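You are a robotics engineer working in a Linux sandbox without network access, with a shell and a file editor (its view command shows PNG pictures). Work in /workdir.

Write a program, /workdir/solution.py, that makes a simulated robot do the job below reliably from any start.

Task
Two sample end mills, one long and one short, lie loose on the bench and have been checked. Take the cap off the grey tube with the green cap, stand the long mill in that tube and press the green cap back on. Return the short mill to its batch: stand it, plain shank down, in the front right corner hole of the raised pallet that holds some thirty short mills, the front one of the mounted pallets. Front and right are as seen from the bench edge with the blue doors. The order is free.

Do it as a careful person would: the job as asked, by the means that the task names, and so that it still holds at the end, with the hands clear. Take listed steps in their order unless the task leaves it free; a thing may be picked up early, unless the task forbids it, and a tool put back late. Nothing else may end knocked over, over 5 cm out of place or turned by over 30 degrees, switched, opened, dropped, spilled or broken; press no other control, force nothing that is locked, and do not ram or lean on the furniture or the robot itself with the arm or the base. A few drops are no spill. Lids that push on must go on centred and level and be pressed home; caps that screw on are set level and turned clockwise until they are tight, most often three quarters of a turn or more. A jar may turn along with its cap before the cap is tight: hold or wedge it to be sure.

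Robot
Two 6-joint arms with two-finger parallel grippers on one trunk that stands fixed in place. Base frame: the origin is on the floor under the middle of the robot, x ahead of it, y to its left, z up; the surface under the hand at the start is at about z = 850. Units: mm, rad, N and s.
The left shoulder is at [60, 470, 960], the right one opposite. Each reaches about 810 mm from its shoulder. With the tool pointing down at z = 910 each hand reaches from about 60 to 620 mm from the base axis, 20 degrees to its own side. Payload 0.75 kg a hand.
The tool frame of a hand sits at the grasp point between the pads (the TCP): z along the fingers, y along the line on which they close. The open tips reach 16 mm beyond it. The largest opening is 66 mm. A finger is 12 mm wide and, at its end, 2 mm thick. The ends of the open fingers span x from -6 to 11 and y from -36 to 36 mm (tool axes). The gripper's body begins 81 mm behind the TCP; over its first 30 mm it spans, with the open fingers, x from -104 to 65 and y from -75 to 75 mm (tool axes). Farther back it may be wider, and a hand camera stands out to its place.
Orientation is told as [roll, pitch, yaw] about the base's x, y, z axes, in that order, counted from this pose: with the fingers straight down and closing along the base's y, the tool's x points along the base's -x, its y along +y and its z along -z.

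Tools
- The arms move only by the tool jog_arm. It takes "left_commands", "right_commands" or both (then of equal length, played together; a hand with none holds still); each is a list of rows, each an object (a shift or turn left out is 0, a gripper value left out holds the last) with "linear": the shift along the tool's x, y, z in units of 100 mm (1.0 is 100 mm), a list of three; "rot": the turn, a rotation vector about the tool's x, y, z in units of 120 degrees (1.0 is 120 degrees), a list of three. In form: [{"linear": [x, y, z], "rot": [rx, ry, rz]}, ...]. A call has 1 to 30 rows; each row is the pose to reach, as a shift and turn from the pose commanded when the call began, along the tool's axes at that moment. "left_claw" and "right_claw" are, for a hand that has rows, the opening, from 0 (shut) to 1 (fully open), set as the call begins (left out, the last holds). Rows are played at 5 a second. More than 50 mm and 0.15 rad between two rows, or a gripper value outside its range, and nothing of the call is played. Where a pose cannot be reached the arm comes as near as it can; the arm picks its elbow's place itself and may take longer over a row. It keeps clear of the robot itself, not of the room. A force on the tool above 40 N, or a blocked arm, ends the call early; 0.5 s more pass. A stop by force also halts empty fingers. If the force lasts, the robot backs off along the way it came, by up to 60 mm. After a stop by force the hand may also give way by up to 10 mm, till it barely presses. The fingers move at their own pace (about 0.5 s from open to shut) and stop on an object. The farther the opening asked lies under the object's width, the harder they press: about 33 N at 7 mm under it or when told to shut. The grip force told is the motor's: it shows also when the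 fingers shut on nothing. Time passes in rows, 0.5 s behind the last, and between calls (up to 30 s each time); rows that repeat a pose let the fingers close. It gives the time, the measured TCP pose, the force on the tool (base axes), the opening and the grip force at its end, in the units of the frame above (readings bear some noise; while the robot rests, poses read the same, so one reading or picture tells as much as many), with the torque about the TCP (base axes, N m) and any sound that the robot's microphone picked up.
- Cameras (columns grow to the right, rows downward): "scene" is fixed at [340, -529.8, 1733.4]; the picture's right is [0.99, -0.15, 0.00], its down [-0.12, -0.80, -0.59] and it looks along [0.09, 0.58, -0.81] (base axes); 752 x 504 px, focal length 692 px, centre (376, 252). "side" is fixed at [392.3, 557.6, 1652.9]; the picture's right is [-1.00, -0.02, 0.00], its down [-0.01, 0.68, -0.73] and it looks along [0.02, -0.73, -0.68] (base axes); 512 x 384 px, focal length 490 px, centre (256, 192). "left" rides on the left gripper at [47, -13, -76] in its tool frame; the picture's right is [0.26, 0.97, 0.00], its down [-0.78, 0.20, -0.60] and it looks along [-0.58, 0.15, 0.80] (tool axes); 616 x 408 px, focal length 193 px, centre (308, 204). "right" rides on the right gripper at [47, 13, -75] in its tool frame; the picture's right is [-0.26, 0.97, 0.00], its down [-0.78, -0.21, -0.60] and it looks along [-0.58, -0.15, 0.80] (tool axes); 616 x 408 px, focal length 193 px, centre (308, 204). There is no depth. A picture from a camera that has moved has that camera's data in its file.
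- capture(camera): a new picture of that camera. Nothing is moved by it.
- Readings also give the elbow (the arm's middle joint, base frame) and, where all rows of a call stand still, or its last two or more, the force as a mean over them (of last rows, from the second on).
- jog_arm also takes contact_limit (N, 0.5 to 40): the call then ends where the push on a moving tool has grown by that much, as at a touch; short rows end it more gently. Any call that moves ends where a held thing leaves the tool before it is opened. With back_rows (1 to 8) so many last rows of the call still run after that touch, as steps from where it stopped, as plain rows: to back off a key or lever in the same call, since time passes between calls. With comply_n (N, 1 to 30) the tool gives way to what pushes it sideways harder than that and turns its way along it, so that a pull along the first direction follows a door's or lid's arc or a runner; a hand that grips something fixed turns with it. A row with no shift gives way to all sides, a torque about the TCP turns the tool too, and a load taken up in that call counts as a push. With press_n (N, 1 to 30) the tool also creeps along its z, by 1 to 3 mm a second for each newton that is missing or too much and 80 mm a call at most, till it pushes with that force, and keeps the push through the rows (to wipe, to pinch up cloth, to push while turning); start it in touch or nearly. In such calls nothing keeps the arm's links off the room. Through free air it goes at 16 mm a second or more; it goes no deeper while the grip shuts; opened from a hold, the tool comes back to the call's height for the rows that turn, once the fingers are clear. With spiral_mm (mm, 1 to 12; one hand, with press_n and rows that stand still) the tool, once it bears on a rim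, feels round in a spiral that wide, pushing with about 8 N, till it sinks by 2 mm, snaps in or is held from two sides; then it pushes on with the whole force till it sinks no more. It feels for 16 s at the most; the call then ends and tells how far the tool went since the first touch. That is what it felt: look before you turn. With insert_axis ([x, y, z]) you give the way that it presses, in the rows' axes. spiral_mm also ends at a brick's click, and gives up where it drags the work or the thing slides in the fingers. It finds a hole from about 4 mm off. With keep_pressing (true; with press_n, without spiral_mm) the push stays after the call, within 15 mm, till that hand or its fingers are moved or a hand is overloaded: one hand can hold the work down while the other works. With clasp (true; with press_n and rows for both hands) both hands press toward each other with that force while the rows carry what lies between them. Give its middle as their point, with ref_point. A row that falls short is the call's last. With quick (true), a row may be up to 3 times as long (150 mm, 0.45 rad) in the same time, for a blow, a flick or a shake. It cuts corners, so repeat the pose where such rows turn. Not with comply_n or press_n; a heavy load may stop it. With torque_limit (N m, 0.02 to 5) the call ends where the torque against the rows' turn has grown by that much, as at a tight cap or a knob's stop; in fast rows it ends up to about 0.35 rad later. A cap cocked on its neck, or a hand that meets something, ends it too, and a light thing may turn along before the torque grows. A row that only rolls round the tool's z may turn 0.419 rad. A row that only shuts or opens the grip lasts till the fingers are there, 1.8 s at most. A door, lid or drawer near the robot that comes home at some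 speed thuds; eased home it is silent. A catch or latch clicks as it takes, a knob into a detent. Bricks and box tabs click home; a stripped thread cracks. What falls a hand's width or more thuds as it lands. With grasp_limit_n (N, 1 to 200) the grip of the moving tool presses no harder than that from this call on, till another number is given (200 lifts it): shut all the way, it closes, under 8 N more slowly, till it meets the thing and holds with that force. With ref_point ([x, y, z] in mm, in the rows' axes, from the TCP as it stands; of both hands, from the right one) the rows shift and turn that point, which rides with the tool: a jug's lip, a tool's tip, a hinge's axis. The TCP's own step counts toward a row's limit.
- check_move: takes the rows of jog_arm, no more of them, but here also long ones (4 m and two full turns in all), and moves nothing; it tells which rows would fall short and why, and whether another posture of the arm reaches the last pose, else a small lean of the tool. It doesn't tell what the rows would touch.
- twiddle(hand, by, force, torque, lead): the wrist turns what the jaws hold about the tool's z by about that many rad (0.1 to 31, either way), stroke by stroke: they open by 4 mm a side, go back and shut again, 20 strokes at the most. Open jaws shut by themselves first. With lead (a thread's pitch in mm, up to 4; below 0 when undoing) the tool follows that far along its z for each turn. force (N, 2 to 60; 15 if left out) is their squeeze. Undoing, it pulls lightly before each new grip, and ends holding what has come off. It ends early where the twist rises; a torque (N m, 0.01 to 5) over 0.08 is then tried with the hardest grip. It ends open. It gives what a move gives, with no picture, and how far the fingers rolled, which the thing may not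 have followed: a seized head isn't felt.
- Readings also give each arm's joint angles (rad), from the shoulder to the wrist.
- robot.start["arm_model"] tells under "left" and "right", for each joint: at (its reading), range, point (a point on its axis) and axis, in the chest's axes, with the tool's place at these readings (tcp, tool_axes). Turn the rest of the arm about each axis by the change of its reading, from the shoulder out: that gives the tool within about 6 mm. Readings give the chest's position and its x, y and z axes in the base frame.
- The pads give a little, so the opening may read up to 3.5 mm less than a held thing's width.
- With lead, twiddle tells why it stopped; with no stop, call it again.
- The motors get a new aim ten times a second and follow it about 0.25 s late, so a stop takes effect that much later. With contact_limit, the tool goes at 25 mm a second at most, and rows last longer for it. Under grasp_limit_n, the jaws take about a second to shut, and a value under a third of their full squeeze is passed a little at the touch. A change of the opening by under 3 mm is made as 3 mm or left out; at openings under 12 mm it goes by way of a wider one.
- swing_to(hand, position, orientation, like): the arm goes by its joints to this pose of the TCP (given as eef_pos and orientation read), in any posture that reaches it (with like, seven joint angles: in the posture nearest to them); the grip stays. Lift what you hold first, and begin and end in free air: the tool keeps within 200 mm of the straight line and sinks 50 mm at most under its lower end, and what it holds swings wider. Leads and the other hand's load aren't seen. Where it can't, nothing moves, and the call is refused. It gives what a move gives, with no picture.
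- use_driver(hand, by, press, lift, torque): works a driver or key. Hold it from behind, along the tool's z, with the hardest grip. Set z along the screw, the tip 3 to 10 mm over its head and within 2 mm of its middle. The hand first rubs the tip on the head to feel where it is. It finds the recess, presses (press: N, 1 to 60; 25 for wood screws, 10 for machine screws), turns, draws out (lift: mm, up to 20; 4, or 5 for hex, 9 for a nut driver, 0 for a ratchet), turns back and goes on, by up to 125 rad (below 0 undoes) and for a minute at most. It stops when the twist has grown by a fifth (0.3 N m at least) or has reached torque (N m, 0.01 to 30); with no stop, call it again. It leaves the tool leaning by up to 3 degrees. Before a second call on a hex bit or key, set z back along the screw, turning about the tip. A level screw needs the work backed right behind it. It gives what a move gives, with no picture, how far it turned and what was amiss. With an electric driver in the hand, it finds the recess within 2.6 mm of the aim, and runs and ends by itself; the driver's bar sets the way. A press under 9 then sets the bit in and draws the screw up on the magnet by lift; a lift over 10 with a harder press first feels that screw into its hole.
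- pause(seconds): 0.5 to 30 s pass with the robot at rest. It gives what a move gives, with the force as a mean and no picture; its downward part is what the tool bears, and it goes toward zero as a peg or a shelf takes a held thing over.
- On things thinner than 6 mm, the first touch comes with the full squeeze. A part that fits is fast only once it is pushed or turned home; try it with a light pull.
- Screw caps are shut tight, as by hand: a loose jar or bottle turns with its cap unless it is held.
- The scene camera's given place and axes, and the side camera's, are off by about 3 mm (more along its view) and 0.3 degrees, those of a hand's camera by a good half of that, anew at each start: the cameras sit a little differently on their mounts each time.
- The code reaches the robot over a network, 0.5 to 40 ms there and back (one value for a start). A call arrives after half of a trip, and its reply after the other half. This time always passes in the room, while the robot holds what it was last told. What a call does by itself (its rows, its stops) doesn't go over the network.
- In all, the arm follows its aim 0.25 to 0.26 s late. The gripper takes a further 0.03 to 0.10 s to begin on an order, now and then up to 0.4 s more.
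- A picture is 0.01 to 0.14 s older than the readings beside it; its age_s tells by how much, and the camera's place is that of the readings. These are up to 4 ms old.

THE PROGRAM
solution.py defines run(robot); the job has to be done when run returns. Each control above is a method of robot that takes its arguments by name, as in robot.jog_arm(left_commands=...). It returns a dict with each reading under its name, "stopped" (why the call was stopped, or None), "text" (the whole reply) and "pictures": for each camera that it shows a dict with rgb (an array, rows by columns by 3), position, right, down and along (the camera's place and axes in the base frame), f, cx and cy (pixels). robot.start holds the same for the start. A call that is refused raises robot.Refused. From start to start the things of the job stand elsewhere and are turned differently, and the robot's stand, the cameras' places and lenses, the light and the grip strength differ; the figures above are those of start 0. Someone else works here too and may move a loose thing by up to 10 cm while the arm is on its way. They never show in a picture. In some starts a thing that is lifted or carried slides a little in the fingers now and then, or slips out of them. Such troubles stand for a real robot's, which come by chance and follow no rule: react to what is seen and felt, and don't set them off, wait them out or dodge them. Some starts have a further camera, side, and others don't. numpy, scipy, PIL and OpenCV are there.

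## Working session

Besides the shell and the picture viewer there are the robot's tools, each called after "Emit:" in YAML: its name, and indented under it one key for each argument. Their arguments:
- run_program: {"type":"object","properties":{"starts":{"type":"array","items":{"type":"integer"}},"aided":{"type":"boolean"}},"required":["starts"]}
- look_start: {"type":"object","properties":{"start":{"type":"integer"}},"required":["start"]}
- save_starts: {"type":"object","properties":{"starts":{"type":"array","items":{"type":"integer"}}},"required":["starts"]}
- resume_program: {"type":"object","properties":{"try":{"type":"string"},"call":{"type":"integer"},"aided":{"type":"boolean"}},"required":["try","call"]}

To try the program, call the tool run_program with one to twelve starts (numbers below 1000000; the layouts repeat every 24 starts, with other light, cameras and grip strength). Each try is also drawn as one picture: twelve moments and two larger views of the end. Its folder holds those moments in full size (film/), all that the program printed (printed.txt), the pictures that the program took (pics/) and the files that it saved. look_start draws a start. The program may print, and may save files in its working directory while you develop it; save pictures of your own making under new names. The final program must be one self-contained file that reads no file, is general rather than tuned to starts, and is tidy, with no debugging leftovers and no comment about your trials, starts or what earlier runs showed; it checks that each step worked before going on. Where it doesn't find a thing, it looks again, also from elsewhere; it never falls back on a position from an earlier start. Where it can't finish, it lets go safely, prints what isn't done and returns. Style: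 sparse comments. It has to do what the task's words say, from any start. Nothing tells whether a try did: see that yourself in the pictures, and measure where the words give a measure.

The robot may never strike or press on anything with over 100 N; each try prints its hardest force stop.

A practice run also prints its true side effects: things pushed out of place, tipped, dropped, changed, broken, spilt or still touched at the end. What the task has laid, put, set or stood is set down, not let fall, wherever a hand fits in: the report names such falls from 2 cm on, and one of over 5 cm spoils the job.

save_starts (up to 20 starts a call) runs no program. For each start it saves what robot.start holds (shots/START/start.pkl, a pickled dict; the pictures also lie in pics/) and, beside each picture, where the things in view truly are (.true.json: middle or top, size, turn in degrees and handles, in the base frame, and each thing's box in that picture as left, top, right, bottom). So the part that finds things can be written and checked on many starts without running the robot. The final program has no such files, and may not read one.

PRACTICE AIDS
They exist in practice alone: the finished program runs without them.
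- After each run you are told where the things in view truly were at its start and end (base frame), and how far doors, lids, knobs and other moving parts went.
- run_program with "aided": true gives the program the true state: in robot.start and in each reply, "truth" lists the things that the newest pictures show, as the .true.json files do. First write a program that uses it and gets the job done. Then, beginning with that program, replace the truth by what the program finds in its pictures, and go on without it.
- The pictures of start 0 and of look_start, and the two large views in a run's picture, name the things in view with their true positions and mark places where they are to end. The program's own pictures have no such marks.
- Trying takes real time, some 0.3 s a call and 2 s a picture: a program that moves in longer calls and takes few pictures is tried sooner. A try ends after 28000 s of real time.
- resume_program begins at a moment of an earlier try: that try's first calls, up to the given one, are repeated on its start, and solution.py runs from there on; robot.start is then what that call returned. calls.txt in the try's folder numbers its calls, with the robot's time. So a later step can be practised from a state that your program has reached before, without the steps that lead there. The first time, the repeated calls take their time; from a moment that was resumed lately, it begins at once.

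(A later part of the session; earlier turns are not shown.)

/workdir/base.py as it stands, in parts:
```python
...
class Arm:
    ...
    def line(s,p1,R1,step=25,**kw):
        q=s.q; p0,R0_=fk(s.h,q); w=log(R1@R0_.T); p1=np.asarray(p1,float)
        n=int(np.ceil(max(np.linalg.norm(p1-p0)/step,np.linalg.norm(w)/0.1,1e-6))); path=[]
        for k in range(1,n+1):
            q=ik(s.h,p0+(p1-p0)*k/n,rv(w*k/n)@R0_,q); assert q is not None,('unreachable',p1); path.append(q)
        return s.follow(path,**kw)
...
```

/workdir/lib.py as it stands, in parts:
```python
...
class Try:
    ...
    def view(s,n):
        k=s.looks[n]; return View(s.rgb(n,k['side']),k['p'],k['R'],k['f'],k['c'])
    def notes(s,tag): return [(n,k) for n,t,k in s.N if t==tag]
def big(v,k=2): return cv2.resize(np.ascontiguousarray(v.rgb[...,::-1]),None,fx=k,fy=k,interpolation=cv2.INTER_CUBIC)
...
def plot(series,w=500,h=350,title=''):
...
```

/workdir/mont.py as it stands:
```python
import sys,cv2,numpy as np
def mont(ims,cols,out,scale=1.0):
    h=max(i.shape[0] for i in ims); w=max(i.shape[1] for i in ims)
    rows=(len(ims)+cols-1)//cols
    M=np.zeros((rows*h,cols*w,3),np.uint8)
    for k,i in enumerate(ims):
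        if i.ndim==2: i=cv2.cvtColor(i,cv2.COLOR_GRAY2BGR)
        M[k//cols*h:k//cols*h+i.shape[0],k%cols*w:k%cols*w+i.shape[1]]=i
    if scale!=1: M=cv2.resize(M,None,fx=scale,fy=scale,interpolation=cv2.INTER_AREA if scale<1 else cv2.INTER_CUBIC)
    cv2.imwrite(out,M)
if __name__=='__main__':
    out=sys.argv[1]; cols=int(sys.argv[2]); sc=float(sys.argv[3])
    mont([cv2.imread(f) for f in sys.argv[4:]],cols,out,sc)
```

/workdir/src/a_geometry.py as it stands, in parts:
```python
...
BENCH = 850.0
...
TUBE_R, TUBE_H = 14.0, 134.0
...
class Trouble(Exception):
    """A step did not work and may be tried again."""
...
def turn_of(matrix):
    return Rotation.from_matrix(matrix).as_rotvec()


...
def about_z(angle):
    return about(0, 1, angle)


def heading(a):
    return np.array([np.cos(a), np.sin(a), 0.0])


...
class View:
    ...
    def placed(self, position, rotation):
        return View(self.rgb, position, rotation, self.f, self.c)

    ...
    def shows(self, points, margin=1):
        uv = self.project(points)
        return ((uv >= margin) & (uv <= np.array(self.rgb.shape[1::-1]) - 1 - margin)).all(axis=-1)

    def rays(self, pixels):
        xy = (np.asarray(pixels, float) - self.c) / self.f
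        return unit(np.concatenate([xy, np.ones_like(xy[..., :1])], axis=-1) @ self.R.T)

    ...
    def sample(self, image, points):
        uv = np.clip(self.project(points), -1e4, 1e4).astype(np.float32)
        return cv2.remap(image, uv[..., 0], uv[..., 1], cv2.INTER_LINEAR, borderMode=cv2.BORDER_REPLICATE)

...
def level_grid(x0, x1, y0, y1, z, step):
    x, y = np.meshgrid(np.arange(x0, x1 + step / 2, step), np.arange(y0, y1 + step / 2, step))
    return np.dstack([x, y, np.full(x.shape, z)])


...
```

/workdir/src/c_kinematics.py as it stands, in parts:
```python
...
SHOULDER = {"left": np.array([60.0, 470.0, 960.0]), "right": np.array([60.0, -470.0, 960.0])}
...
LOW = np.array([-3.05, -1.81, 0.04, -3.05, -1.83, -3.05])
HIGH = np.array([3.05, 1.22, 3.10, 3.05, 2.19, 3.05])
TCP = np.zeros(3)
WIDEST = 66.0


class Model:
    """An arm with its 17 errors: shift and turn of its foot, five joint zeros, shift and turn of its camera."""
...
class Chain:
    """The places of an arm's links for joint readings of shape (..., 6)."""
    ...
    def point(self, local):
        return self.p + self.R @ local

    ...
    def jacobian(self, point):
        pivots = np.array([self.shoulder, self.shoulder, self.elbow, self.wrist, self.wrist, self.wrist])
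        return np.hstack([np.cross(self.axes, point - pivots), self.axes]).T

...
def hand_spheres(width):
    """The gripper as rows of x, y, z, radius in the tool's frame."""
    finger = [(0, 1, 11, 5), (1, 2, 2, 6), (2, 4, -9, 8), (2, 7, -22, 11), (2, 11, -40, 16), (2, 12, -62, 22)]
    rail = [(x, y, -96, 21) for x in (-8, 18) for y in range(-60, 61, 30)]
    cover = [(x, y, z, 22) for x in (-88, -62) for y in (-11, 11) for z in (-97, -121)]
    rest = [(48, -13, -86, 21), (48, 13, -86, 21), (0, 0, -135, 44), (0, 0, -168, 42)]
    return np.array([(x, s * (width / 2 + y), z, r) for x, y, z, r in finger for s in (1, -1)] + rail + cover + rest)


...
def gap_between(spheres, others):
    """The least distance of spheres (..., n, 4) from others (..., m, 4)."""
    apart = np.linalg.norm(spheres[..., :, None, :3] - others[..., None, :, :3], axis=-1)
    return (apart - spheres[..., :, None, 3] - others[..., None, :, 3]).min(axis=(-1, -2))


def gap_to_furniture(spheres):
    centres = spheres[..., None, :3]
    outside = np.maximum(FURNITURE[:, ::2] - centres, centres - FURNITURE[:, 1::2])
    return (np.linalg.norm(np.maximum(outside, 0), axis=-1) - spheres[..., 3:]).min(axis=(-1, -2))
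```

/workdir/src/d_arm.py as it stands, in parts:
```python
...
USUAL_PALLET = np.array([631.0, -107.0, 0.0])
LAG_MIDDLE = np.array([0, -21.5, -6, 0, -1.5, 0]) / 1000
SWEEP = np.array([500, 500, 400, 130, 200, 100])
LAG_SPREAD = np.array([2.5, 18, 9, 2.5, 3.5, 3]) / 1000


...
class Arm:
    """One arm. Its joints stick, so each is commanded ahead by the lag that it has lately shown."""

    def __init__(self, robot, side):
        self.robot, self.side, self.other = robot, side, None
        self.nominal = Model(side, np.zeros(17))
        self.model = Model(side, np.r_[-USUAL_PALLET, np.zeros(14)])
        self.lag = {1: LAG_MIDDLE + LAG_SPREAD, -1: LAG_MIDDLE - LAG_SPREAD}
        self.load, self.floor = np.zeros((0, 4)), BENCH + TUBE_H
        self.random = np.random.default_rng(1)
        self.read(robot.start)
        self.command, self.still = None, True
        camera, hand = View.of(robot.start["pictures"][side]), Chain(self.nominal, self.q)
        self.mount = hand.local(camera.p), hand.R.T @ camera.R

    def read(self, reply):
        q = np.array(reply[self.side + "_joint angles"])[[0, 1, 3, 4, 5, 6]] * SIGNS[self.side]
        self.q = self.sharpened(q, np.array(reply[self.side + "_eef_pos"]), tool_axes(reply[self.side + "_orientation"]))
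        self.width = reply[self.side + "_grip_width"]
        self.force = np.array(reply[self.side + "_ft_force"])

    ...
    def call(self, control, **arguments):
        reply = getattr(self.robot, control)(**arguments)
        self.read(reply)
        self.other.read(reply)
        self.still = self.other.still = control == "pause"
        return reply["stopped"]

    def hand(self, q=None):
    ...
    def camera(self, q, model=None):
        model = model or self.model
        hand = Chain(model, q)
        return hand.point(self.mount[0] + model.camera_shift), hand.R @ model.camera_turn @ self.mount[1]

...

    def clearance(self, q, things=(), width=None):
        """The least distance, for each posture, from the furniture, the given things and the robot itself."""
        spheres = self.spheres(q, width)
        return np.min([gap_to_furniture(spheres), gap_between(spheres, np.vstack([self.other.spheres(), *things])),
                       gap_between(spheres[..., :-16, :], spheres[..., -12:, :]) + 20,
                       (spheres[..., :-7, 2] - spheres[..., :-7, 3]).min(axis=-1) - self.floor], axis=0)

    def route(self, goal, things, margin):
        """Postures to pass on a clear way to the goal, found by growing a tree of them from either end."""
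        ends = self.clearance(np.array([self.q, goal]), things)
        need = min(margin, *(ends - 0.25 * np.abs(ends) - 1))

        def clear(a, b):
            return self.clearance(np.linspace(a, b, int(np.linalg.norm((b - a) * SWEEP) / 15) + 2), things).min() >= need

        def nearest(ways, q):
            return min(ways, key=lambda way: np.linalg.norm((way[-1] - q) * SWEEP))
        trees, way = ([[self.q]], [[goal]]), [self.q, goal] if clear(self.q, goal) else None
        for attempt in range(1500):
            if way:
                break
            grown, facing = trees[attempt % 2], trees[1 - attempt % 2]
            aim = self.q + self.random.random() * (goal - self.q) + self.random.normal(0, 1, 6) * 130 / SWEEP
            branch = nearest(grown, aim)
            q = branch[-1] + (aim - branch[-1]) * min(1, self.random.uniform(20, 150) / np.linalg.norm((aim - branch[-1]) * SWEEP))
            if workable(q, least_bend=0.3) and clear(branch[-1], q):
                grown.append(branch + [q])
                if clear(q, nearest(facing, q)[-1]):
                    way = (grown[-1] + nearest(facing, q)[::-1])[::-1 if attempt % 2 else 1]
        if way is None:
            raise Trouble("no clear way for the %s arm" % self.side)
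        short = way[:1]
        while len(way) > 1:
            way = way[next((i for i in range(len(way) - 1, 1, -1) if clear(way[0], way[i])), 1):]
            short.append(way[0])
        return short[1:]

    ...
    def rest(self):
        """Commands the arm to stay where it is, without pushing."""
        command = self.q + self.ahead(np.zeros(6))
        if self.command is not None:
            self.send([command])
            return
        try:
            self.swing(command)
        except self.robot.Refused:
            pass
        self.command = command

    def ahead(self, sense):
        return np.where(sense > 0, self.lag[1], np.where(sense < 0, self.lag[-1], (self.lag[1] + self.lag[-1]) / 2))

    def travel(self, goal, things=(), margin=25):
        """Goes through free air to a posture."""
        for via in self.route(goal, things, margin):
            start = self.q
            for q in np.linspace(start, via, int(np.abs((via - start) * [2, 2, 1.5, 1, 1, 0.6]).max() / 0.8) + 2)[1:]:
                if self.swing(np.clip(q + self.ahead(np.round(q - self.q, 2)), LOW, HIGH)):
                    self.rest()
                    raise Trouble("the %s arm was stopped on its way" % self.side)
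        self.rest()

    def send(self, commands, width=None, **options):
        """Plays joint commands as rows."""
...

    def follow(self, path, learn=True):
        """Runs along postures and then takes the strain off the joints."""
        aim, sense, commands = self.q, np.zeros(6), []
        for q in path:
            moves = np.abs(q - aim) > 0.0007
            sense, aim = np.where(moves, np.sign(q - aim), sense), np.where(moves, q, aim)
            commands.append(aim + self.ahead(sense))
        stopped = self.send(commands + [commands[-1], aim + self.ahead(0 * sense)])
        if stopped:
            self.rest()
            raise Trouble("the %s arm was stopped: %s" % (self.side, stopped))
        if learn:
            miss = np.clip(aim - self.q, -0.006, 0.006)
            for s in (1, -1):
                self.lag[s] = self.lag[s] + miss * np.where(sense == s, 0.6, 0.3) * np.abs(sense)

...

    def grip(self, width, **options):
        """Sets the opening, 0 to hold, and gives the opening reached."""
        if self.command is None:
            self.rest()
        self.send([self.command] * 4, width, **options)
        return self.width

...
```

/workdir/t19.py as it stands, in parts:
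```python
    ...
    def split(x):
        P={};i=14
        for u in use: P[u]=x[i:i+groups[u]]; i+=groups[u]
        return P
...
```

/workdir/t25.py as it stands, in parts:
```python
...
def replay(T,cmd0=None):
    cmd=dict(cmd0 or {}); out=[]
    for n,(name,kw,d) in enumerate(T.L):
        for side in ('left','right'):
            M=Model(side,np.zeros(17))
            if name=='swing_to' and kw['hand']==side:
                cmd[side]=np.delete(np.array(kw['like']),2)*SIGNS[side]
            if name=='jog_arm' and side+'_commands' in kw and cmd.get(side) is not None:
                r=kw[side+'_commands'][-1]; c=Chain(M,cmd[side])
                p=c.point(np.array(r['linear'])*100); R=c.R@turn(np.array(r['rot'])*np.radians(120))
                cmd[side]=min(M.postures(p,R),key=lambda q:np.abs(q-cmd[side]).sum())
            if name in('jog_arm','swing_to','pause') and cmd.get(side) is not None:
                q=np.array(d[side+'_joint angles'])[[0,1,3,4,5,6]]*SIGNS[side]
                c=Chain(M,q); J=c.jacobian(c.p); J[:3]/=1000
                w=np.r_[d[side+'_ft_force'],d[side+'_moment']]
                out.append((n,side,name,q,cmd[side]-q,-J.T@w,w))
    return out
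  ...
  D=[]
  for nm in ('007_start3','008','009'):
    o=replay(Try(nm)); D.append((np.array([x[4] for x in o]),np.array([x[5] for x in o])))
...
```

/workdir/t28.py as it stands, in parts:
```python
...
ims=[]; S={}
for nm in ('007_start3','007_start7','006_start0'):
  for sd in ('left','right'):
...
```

View /workdir/v/a.png

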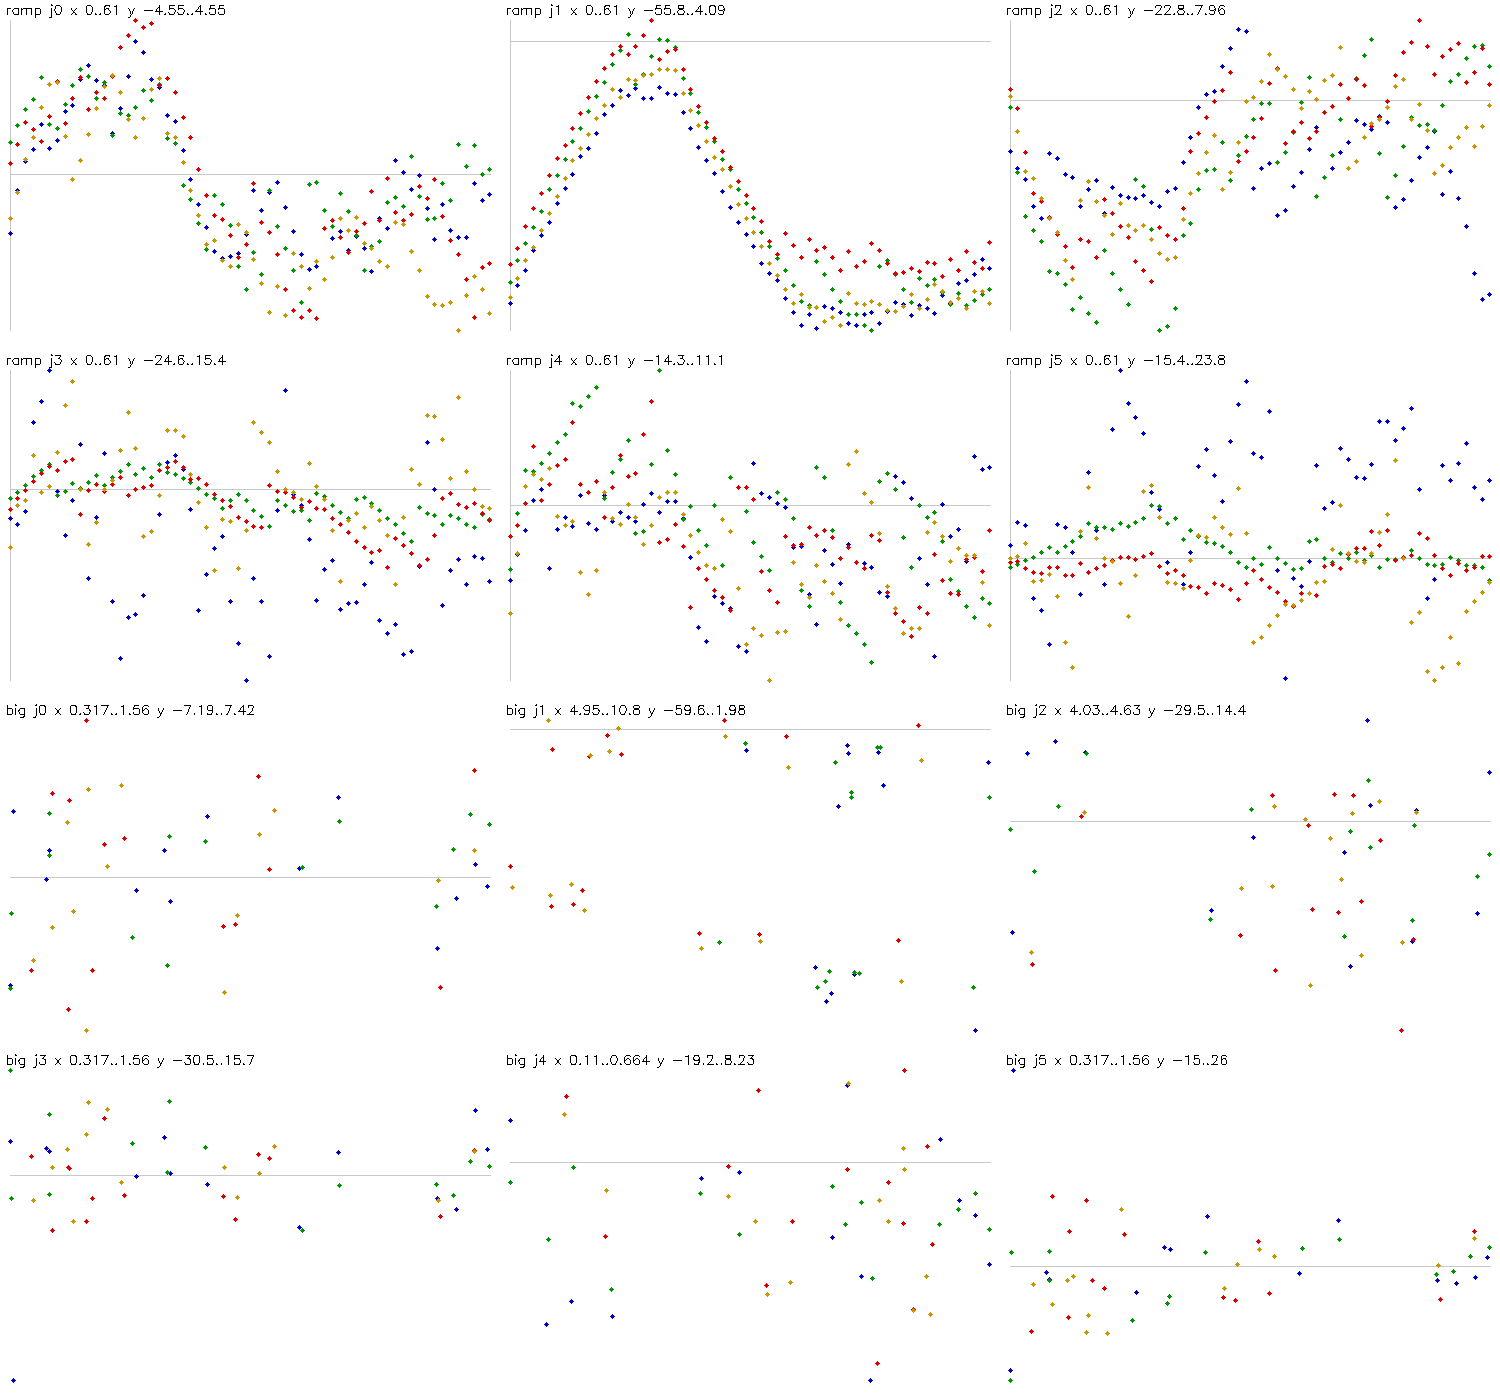

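```bash
cd /workdir && cat > t30.py <<'E'
from lib import *
np.set_printoptions(precision=2,suppress=True,linewidth=200)
M=Model('right',np.zeros(17))
T=Try('012'); N=[k for n,k in T.notes('id')]; S=np.array([1,1,-1,1,1,1]); D=[]
cnt={}
for x in N:
    key=(x['side'],x['k'],x['kind']); i=cnt[key]=cnt.get(key,-1)+1
    if x['kind']=='ramp':
        if 18<=i<=20: D.append((x,S,'r'))
        if i>=42 and i%3==0: D.append((x,-S,'r'))
    else: D.append((x,S if i==0 else -S,x['kind']))
def reach(q):
    h=Chain(M,q); u=heading(q[0]); return np.array([(h.elbow-h.shoulder)@u,(h.wrist-h.elbow)@u,(h.p-h.wrist)@u])/1000
def lag(P,q,s):
    r=reach(q); g1=r@[1,P[0],P[1]]; 
    return np.array([P[2]*s[0],P[3]*g1+P[4]+s[1]*(P[5]+P[6]*g1),P[7]*(r[1]+0.3*r[2])+s[2]*P[8],3*s[3],P[9]*r[2]+s[4]*P[10],3*s[5]])/1000
def res(P,full=False):
    out=[]
    for x,s,_ in D:
        a,b=Chain(M,x['c']-lag(P,x['q'],s)),Chain(M,x['q']); U=about_z(x['q'][0])
        out.append(np.r_[(b.p-a.p)@U*[1,1,.5],turn_of(b.R@a.R.T)@U*100])
    return np.array(out) if full else np.ravel(out)
f=least_squares(res,[.6,.1,3,-60,0,10,20,-20,9,-10,3]); print(f.x); r=res(f.x,True)*[1,1,2,10,10,10]
for kind in ('r','big1','big6'):
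  for sg in (1,-1):
    m=np.array([d[2]==kind and d[1][1]==sg for d in D]); print(kind,sg,m.sum(),r[m].mean(0),r[m].std(0))
ims=[]
for j in range(6):
    ser=[]
    for sd in ('right','left'):
      for k in (0,1):
        rr=[x for x in N if x['kind']=='ramp' and x['side']==sd and x['k']==k]; e=[]
        for x in rr:
            a,b=Chain(M,x['c']),Chain(M,x['q']); U=about_z(x['q'][0]); e.append(np.r_[(b.p-a.p)@U,turn_of(b.R@a.R.T)@U*1000][j])
        ser.append((np.arange(len(rr)),np.array(e)))
    ims.append(plot(ser,title='rad tan z roll pitch yaw'.split()[j]))
mont(ims,3,'v/a.png',1)
E
python t30.py
```

```text
[ -1.03   0.03   2.23 -64.73 -32.92  25.65  39.16 -24.31   7.15 -16.61   3.37]
r 1 12 [-0.03  0.1   0.45  1.83 -1.46 -0.23] [0.62 0.36 0.94 1.37 3.75 2.91]
r -1 28 [-0.04 -0.07 -0.38 -1.06  1.37  2.2 ] [0.62 0.59 0.88 2.9  3.12 2.54]
big1 1 14 [ 0.03 -0.07 -0.06  0.81  0.86 -1.09] [0.69 0.98 0.68 3.1  2.05 1.35]
big1 -1 14 [-0.01  0.11  0.81  0.04  0.56  1.12] [0.77 1.43 1.07 3.04 2.58 1.82]
big6 1 14 [ 0.16  0.01 -0.12  1.35  1.38 -0.91] [0.9  0.59 0.91 2.41 1.86 1.72]
big6 -1 14 [ 0.03  0.01  0.33 -2.02  0.88  1.24] [0.48 0.9  0.75 2.73 1.89 1.48]
```

View /workdir/v/a.png

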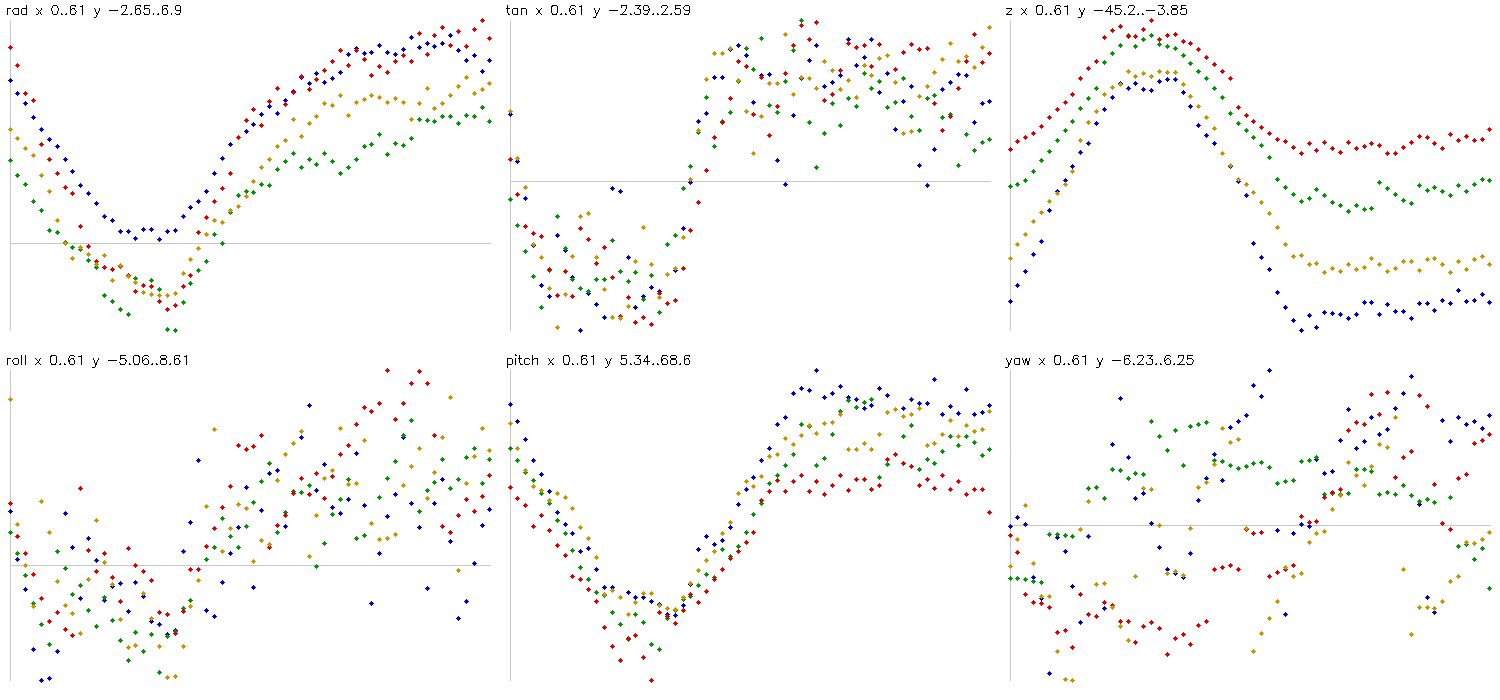

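```bash
cd /workdir && cat > t31.py <<'E'
from t25 import *
np.set_printoptions(precision=2,suppress=True,linewidth=200)
M=Model('right',np.zeros(17))
T=Try('012'); N=[k for n,k in T.notes('id')]; S=np.array([1,1,-1,1,1,1]); D=[]; cnt={}
for x in N:
    key=(x['side'],x['k'],x['kind']); i=cnt[key]=cnt.get(key,-1)+1
    if x['kind']=='ramp':
        if 18<=i<=20: D.append((x,S,'r'))
        if i>=42 and i%3==0: D.append((x,-S,'r'))
    else: D.append((x,S if i==0 else -S,'big'))
for nm in ('007_start3','007_start7','006_start0','006_start3'):
  for sd in ('left','right'):
    o=[x for x in replay(Try(nm)) if x[1]==sd]
    for a,b in zip(o,o[1:]):
        if b[2]=='swing_to' and (np.abs(b[3]-a[3])[:3]>0.02).all(): D.append((dict(q=b[3],c=b[3]+b[4]),np.sign(b[3]-a[3]),nm+sd))
def reach(q):
    h=Chain(M,q); u=heading(q[0]); return np.array([(h.elbow-h.shoulder)@u,(h.wrist-h.elbow)@u,(h.p-h.wrist)@u])/1000
def lag(P,q,s):
    r=reach(q); g1=r@[1,P[0],P[1]]; g2=r[1]+0.25*r[2]
    return np.array([P[2]*s[0],P[3]*g1+s[1]*(P[5]+P[6]*g1),P[7]*g2+s[2]*(P[8]+P[4]*g2),3*s[3],P[9]*r[2]+s[4]*P[10],3*s[5]])/1000
def res(P,full=False):
    out=[]
    for x,s,k in D:
        a,b=Chain(M,x['c']-lag(P,x['q'],s)),Chain(M,x['q']); U=about_z(x['q'][0])
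        out.append(np.r_[(b.p-a.p)@U*[1,1,.5],turn_of(b.R@a.R.T)@U*100]*(1 if full or k[0]!='0' else 0.3))
    return np.array(out) if full else np.ravel(out)
f=least_squares(res,[.6,.1,3,-60,0,10,20,-20,9,-10,3],loss='soft_l1'); print(f.x); r=res(f.x,True)*[1,1,2,10,10,10]
for kind in sorted({d[2] for d in D}):
  for sg in (1,-1):
    m=np.array([d[2]==kind and d[1][1]==sg for d in D]); print(kind,sg,m.sum(),r[m].mean(0)[:3],r[m].std(0)[:3])
E
python t31.py
```

```text
[  0.73   0.06   2.29 -61.95  -1.99   7.13  34.68 -25.41   8.7  -13.54   4.34]
006_start0left 1 4 [-0.21  0.04 -1.56] [0.25 0.37 0.35]
006_start0left -1 2 [ 0.17 -0.66  1.55] [0.24 0.3  0.04]
006_start0right 1 5 [-0.23  0.08 -0.61] [0.44 0.44 2.44]
006_start0right -1 15 [0.36 0.18 0.13] [0.51 0.45 0.53]
006_start3left 1 4 [-0.46 -0.04 -0.83] [0.32 0.47 0.54]
006_start3left -1 2 [-0.   -0.15  0.84] [0.27 0.48 0.01]
006_start3right 1 15 [ 0.41 -0.13 -0.95] [0.85 0.52 2.99]
006_start3right -1 18 [-0.2   0.17  0.7 ] [0.84 0.58 3.47]
007_start3left 1 14 [ 0.24 -0.02 -0.59] [0.39 0.51 0.84]
007_start3left -1 21 [ 0.1  -0.23  0.66] [0.35 0.6  0.63]
007_start3right 1 15 [0.21 0.02 0.09] [0.43 0.39 1.65]
007_start3right -1 11 [ 0.17  0.44 -0.05] [0.35 0.48 1.05]
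007_start7left 1 14 [-0.23  0.22 -0.05] [0.52 0.6  0.63]
007_start7left -1 17 [ 0.52 -0.28 -0.43] [0.34 0.51 0.83]
007_start7right 1 19 [-0.07 -0.09 -1.05] [0.85 0.49 1.01]
007_start7right -1 17 [0.38 0.07 0.23] [0.4  0.51 0.89]
big 1 28 [0.09 0.02 0.06] [0.8  0.8  0.81]
big -1 28 [-0.07  0.03  0.63] [0.65 1.2  0.92]
r 1 12 [-0.04  0.09  0.65] [0.61 0.36 0.91]
r -1 28 [-0.04 -0.09 -0.46] [0.65 0.59 0.89]
```

```bash
cd /workdir
cat vt.py | head -30; cat > t32.py <<'E'
from lib import *
import json
for s in range(24):
    tr={}
    for f in glob.glob(f'shots/{s}/**/*.true.json',recursive=True):
        d=json.load(open(f)); d=d if isinstance(d,list) else d.get('things',d)
        for t in d:
            if t['name']=='tube cap' and t['size'][0]<30: continue
            tr[t['name']]=t
    try:
        H=np.array(tr['front pallet front right hole']['top']); t=np.array(tr['long tool tube']['centre'])
        print(s,H[:2],(t-H)[:2],'R %.0f L %.0f'%(np.linalg.norm((t-SHOULDER['right'])[:2]),np.linalg.norm((t-SHOULDER['left'])[:2])),[(np.array(tr[k]['centre'])-H)[:2] for k in ('long sample mill','short sample mill') if k in tr])
    except KeyError as e: print(s,e)
E
python t32.py
```

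```text
import numpy as np,cv2,pickle,json
from mont import mont
def camof(p):
    R=np.column_stack([p['right'],p['down'],p['along']]); u,_,vt=np.linalg.svd(R)
    return dict(p=np.array(p['position'],float),R=u@vt,f=p['f'],c=np.array([p['cx'],p['cy']]),rgb=p['rgb'])
def proj(c,P):
    q=(np.asarray(P,float)-c['p'])@c['R']; return q[...,:2]/q[...,2:]*c['f']+c['c']-0.5
def rect(c,x0,x1,y0,y1,z,res):
    xs=np.arange(x0,x1,res); ys=np.arange(y0,y1,res)
    X,Y=np.meshgrid(xs,ys); uv=proj(c,np.dstack([X,Y,np.full_like(X,z)])).astype(np.float32)
    return cv2.remap(c['rgb'],uv[...,0],uv[...,1],cv2.INTER_CUBIC)
def shot(s):
    d=pickle.load(open(f'shots/{s}/start.pkl','rb')); T={}
    for c in d['pictures']:
        for t in json.load(open(f'shots/{s}/pics/000_{c}.true.json'))['things']:
            if t['name']=='tube cap' and t['centre'][2]<960: continue
            T.setdefault(t['name'],t)
    return d,T
def ray(c,uv):
    d=c['R']@np.r_[(np.array(uv,float)+0.5-c['c'])/c['f'],1]; return d/np.linalg.norm(d)
def onplane(c,uv,z):
    d=ray(c,uv); return c['p']+d*(z-c['p'][2])/d[2]
def tri(obs):
    A=0;b=0
    for o,d in obs: M=np.eye(3)-np.outer(d,d); A=A+M; b=b+M@o
    return np.linalg.solve(A,b)
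0 [ 631. -157.] [-178.  208.] R 653 L 574 [array([-290.,  257.]), array([-270.,  -13.])]
1 [581. -57.] [-161.   84.] R 614 L 571 [array([-290.,  257.]), array([-271.,  -13.])]
2 [ 631. -157.] [-236.   91.] R 525 L 632 [array([-290.,  257.]), array([-270.,  -13.])]
3 [ 631. -107.] [-235.  127.] R 594 L 562 [array([-290.,  257.]), array([-271.,  -13.])]
4 [ 631. -107.] [-264.   46.] R 511 L 613 [array([-290.,  257.]), array([-271.,  -13.])]
5 [631. -57.] [-298.  158.] R 633 L 459 [array([-290.,  257.]), array([-270.,  -13.])]
6 [631. -57.] [-170.  132.] R 677 L 563 [array([-290.,  257.]), array([-270.,  -13.])]
7 [ 681. -107.] [-297.   90.] R 557 L 585 [array([-290.,  257.]), array([-271.,  -13.])]
8 [ 581. -157.] [-269.   96.] R 480 L 588 [array([-290.,  257.]), array([-270.,  -13.])]
9 [ 631. -107.] [-307.  136.] R 565 L 514 [array([-290.,  257.]), array([-270.,  -13.])]
10 [ 681. -107.] [-231.  124.] R 624 L 598 [array([-290.,  257.]), array([-271.,  -13.])]
11 [ 631. -107.] [-111.  108.] R 658 L 657 [array([-290.,  257.]), array([-270.,  -13.])]
12 [ 631. -107.] [-203.  109.] R 599 L 595 [array([-290.,  257.]), array([-271.,  -13.])]
13 [ 681. -107.] [-110.  235.] R 787 L 615 [array([-290.,  257.]), array([-270.,  -13.])]
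14 [ 681. -107.] [-160.  162.] R 699 L 620 [array([-290.,  257.]), array([-271.,  -13.])]
15 [ 581. -107.] [-125.   29.] R 557 L 676 [array([-290.,  257.]), array([-271.,  -13.])]
16 [ 581. -107.] [-303.  109.] R 520 L 516 [array([-290.,  257.]), array([-271.,  -13.])]
17 [631. -57.] [-188.  230.] R 748 L 485 [array([-290.,  257.]), array([-270.,  -13.])]
18 [ 681. -107.] [-156.  230.] R 754 L 580 [array([-290.,  257.]), array([-270.,  -13.])]
19 [631. -57.] [-120.  182.] R 747 L 568 [array([-290.,  257.]), array([-270.,  -13.])]
20 [ 581. -107.] [-317.  178.] R 578 L 448 [array([-290.,  257.]), array([-271.,  -13.])]
21 [ 631. -157.] [-216.  129.] R 567 L 612 [array([-290.,  257.]), array([-271.,  -13.])]
22 [ 631. -107.] [-110.  120.] R 668 L 649 [array([-290.,  257.]), array([-271.,  -13.])]
23 [ 631. -107.] [-190.   40.] R 555 L 658 [array([-290.,  257.]), array([-271.,  -13.])]
```

```bash
cd /workdir && python - <<'E'
import re
p='src/d_arm.py'; s=open(p).read()
s=s.replace('''LAG_MIDDLE = np.array([0, -21.5, -6, 0, -1.5, 0]) / 1000
SWEEP = np.array([500, 500, 400, 130, 200, 100])
LAG_SPREAD = np.array([2.5, 18, 9, 2.5, 3.5, 3]) / 1000
''','''SWEEP = np.array([500, 500, 400, 130, 200, 100])
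STIFFNESS = np.array([200, 265, 400, 100, 300, 100]) * 1000.0    # N mm per rad
''')
s=s.replace('''"""One arm. Its joints stick, so each is commanded ahead by the lag that it has lately shown."""''','''"""One arm. Its joints sag and stick, so each is commanded ahead of where it is to be."""''')
s=s.replace('''        self.lag = {1: LAG_MIDDLE + LAG_SPREAD, -1: LAG_MIDDLE - LAG_SPREAD}
''','')
s=s.replace('''        self.command, self.still = None, True
''','''        self.command, self.still, self.heard = None, True, ""
''')
s=s.replace('''        self.still = self.other.still = control == "pause"
''','''        self.still = self.other.still = control == "pause"
        self.heard += "".join(line for line in reply["text"].splitlines() if line.startswith("heard"))
''')
a=s.index('    def clearance('); b=s.index('    def route(')
s=s[:a]+'''    def clearance(self, q, things=(), width=None, touching=False):
        """The least distance, for each posture, from the furniture, the given things and the robot itself.
        If touching, the fingertips and the load may be at the bench."""
        spheres = self.spheres(q, width)
        aloft = spheres[..., len(self.load) + 8 if touching else 0:-7, :]
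        return np.min([gap_to_furniture(spheres), gap_between(spheres, np.vstack([self.other.spheres(), *things])),
                       gap_between(spheres[..., :-16, :], spheres[..., -12:, :]) + 20,
                       (aloft[..., 2] - aloft[..., 3]).min(axis=-1) - BENCH], axis=0)

'''+s[b:]
s=s.replace('''self.load, self.floor = np.zeros((0, 4)), BENCH + TUBE_H''','''self.load = NOTHING''')
s=s.replace('''command = self.q + self.ahead(np.zeros(6))''','''command = self.ahead(self.q)''')
a=s.index('    def ahead('); b=s.index('    def travel(')
s=s[:a]+'''    def ahead(self, q, sense=0):
        """The command that holds the joints at q while they turn in this sense."""
        hand = Chain(self.nominal, q)
        upper, fore, tool = np.diff([hand.shoulder, hand.elbow, hand.wrist, hand.p], axis=0) @ heading(q[0]) / 1000
        lever = upper + 0.73 * fore + 0.06 * tool
        sag = np.array([0, 62 * lever, 25.4 * (fore + 0.25 * tool), 0, 13.5 * tool, 0])
        friction = np.array([2.3, 7.1 + 34.7 * abs(lever), 8.1, 3, 4.3, 3])
        return q + (sense * friction - sag) / 1000

'''+s[b:]
s=s.replace('''np.clip(q + self.ahead(np.round(q - self.q, 2)), LOW, HIGH)''','''np.clip(self.ahead(q, np.sign(np.round(q - self.q, 2))), LOW, HIGH)''')
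a=s.index('    def follow('); b=s.index('    def grip(')
s=s[:a]+'''    def follow(self, path):
        """Runs along postures and then takes the strain off the joints."""
        aim, sense, commands = self.q, np.zeros(6), []
        for q in path:
            moves = np.abs(q - aim) > 0.0007
            sense = np.where(moves, np.sign(q - aim), sense)
            commands = commands or [self.ahead(aim, sense)]
            aim = np.where(moves, q, aim)
            commands.append(self.ahead(aim, sense))
        stopped = self.send(commands + [commands[-1], self.ahead(aim)])
        if stopped:
            self.rest()
            raise Trouble("the %s arm was stopped: %s" % (self.side, stopped))

    def move(self, p, R, at=TCP, loose=False, step=20.0, within=None):
        """Goes straight to a pose; with `within` it corrects till it is that near. Gives what is left."""
        aim = p
        for attempt in range(5 if within else 1):
            path = self.path(aim, R, at, loose, step)
            if path is None:
                raise Trouble("out of the %s arm's reach" % self.side)
            self.follow(path)
            left = p - self.hand().point(at)
            if (np.abs(left) < np.multiply(within or 0, [1, 1, 2])).all():
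                break
            aim = aim + np.clip(0.5 * left, -1, 1) * (attempt > 0)
        return left

    def push(self, anchor, at, force):
        """Pushes with the tool's point `at`, such that the hand stays in the anchor posture if it is held there."""
        hand = self.hand(anchor)
        torque = force @ hand.jacobian(hand.point(at))[:3]
        return self.send([self.ahead(anchor, np.tanh(torque / 300)) + torque / STIFFNESS] * 3)

'''+s[b:]
open(p,'w').write(s)
p='src/c_kinematics.py'; s=open(p).read()
s=s.replace('TCP = np.zeros(3)\n','TCP = np.zeros(3)\nNOTHING = np.zeros((0, 4))\n')
open(p,'w').write(s)
E
sed -n '/def park/,$p' src/d_arm.py; cat > t33.py <<'E'
from lib import *
T=Try('009'); ims=[]
for n in (6,12,18,28):
    v=T.view(n); k=T.looks[n]; im=big(v,1); p,R=k['hand']
    S=hand_spheres(k['width'])[:12]
    u,w=np.meshgrid(np.arange(616),np.arange(408)); d=v.rays(np.dstack([u,w])); C=p+S[:,:3]@R.T-v.p
    al=d@C.T; hid=((C*C).sum(1)-al**2<S[:,3]**2).any(-1)
    im=np.clip(im*1.5,0,255).astype(np.uint8); im[hid,2]=np.minimum(im[hid,2].astype(int)+70,255); ims.append(im)
mont(ims,2,'v/a.png',1)
E
python t33.py
```

```text
    def park(self, things=()):
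        sign = SIGNS[self.side][0]
        self.travel(np.array([0.2 * sign, -0.35, 1.55, 0, 1.6, 0]), things, 35)
```

View /workdir/v/a.png

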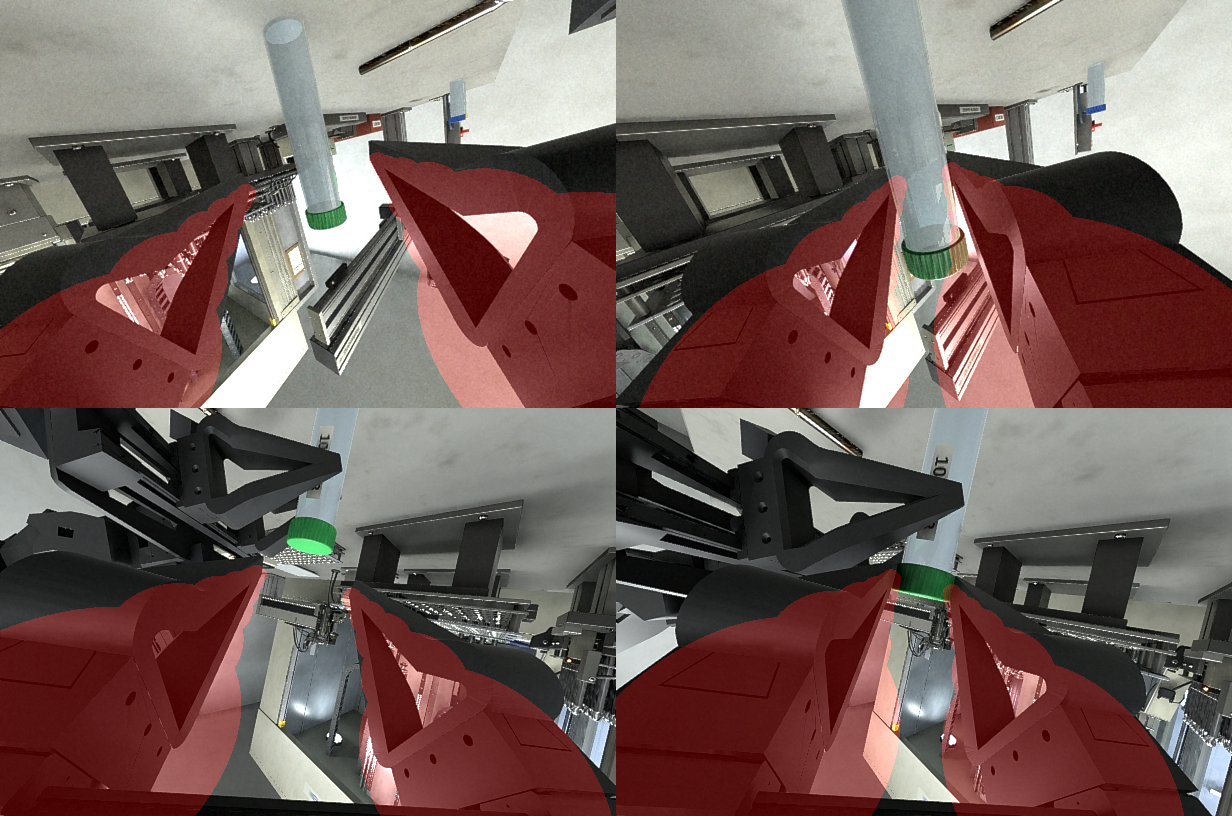

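```bash
cd /workdir && python - <<'E'
p='src/c_kinematics.py'; s=open(p).read()
s=s.replace('''    finger = [(0, 1, 11, 5), (1, 2, 2, 6), (2, 4, -9, 8), (2, 7, -22, 11), (2, 11, -40, 16), (2, 12, -62, 22)]
''','''    finger = [(0, 1, 11, 6), (0, 2, 2, 8), (0, 4, -9, 11), (0, 7, -22, 15), (-8, 12, -40, 15), (8, 12, -40, 15),
              (-12, 16, -62, 20), (12, 16, -62, 20)]
''')
open(p,'w').write(s)
E
cat > t33.py <<'E'
from lib import *
T=Try('009'); ims=[]
for n in (6,12,18,28):
    v=T.view(n); k=T.looks[n]; im=big(v,1); im=np.clip(im*1.5,0,255).astype(np.uint8)
    for (p,R),S,col in ((k['hand'],hand_spheres(k['width'])[:16],(0,0,255)),(k['other'][:2],hand_spheres(k['other'][2]),(0,255,255))):
        u,w=np.meshgrid(np.arange(616),np.arange(408)); d=v.rays(np.dstack([u,w])); C=p+S[:,:3]@R.T-v.p
        al=d@C.T; hid=(((C*C).sum(1)-al**2<S[:,3]**2)&(al>0)).any(-1).astype(np.uint8)
        cv2.drawContours(im,cv2.findContours(hid,cv2.RETR_LIST,cv2.CHAIN_APPROX_NONE)[0],-1,col,1)
    ims.append(im)
mont(ims,2,'v/a.png',1)
E
python t33.py
```

```text
(no output)
```

View /workdir/v/a.png

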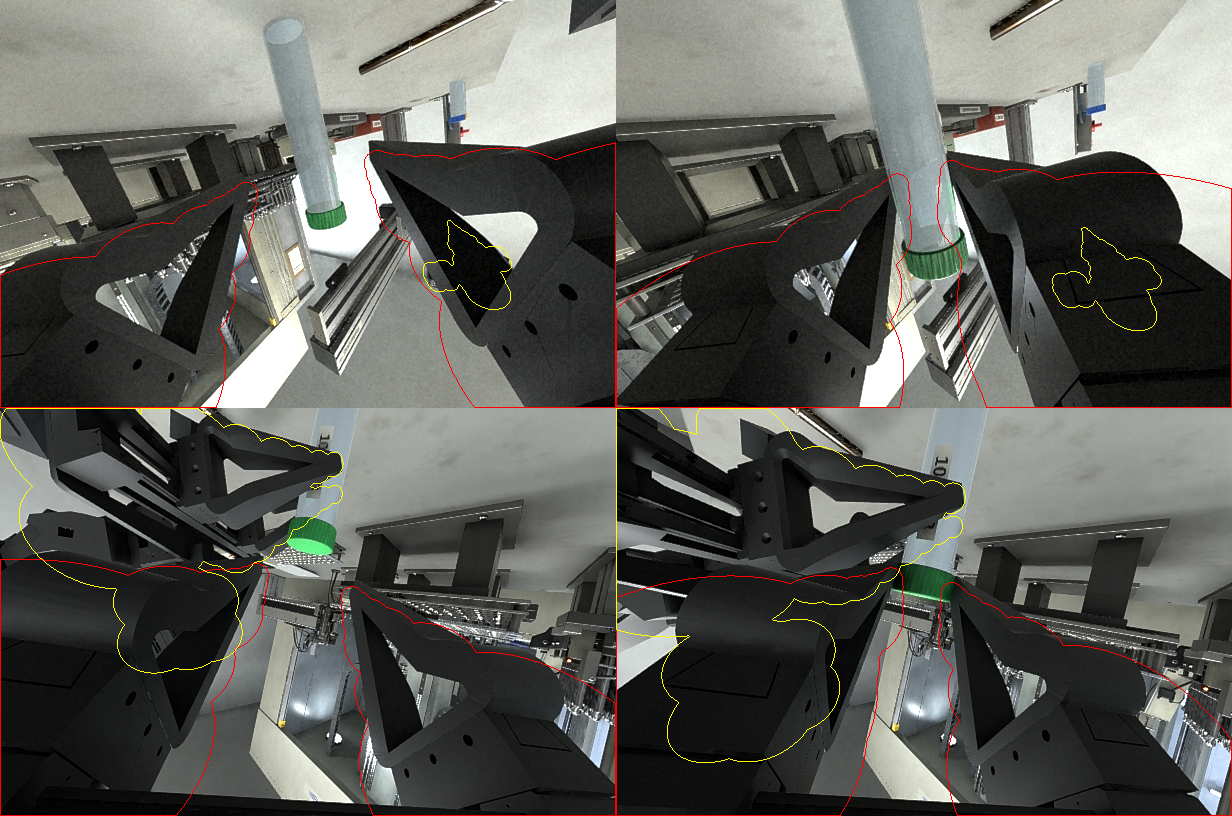

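```bash
cd /workdir && cat > t34.py <<'E'
from lib import *
ims=[]
for nm,ns in (('008',slice(0,2)),('009',slice(0,1)),('007_start3',None),('007_start7',None)):
    T=Try(nm); L=list(T.looks)
    if ns is None:
        ck=T.notes('ckpt')[-1][1]; vs=[]
        for n in L:
            k=T.looks[n]; a=Arm.__new__(Arm); a.model=Model(k['side'],ck[k['side']]['errors']); a.mount=ck[k['side']]['mount']; v=T.view(n).placed(*a.camera(k['q']))
            if v.shows(np.array([[-290,257,855],[-270,-13,855.]])).any(): vs.append(v)
        vs=vs[:3]
    else: vs=[T.view(n) for n in L[ns]]
    for v in vs:
        im=v.sample(v.rgb,level_grid(-400,-60,-100,340,855,1.0))[...,::-1]; ims.append(np.ascontiguousarray(im))
mont(ims,5,'v/a.png',1)
E
python t34.py
```

```text
(no output)
```

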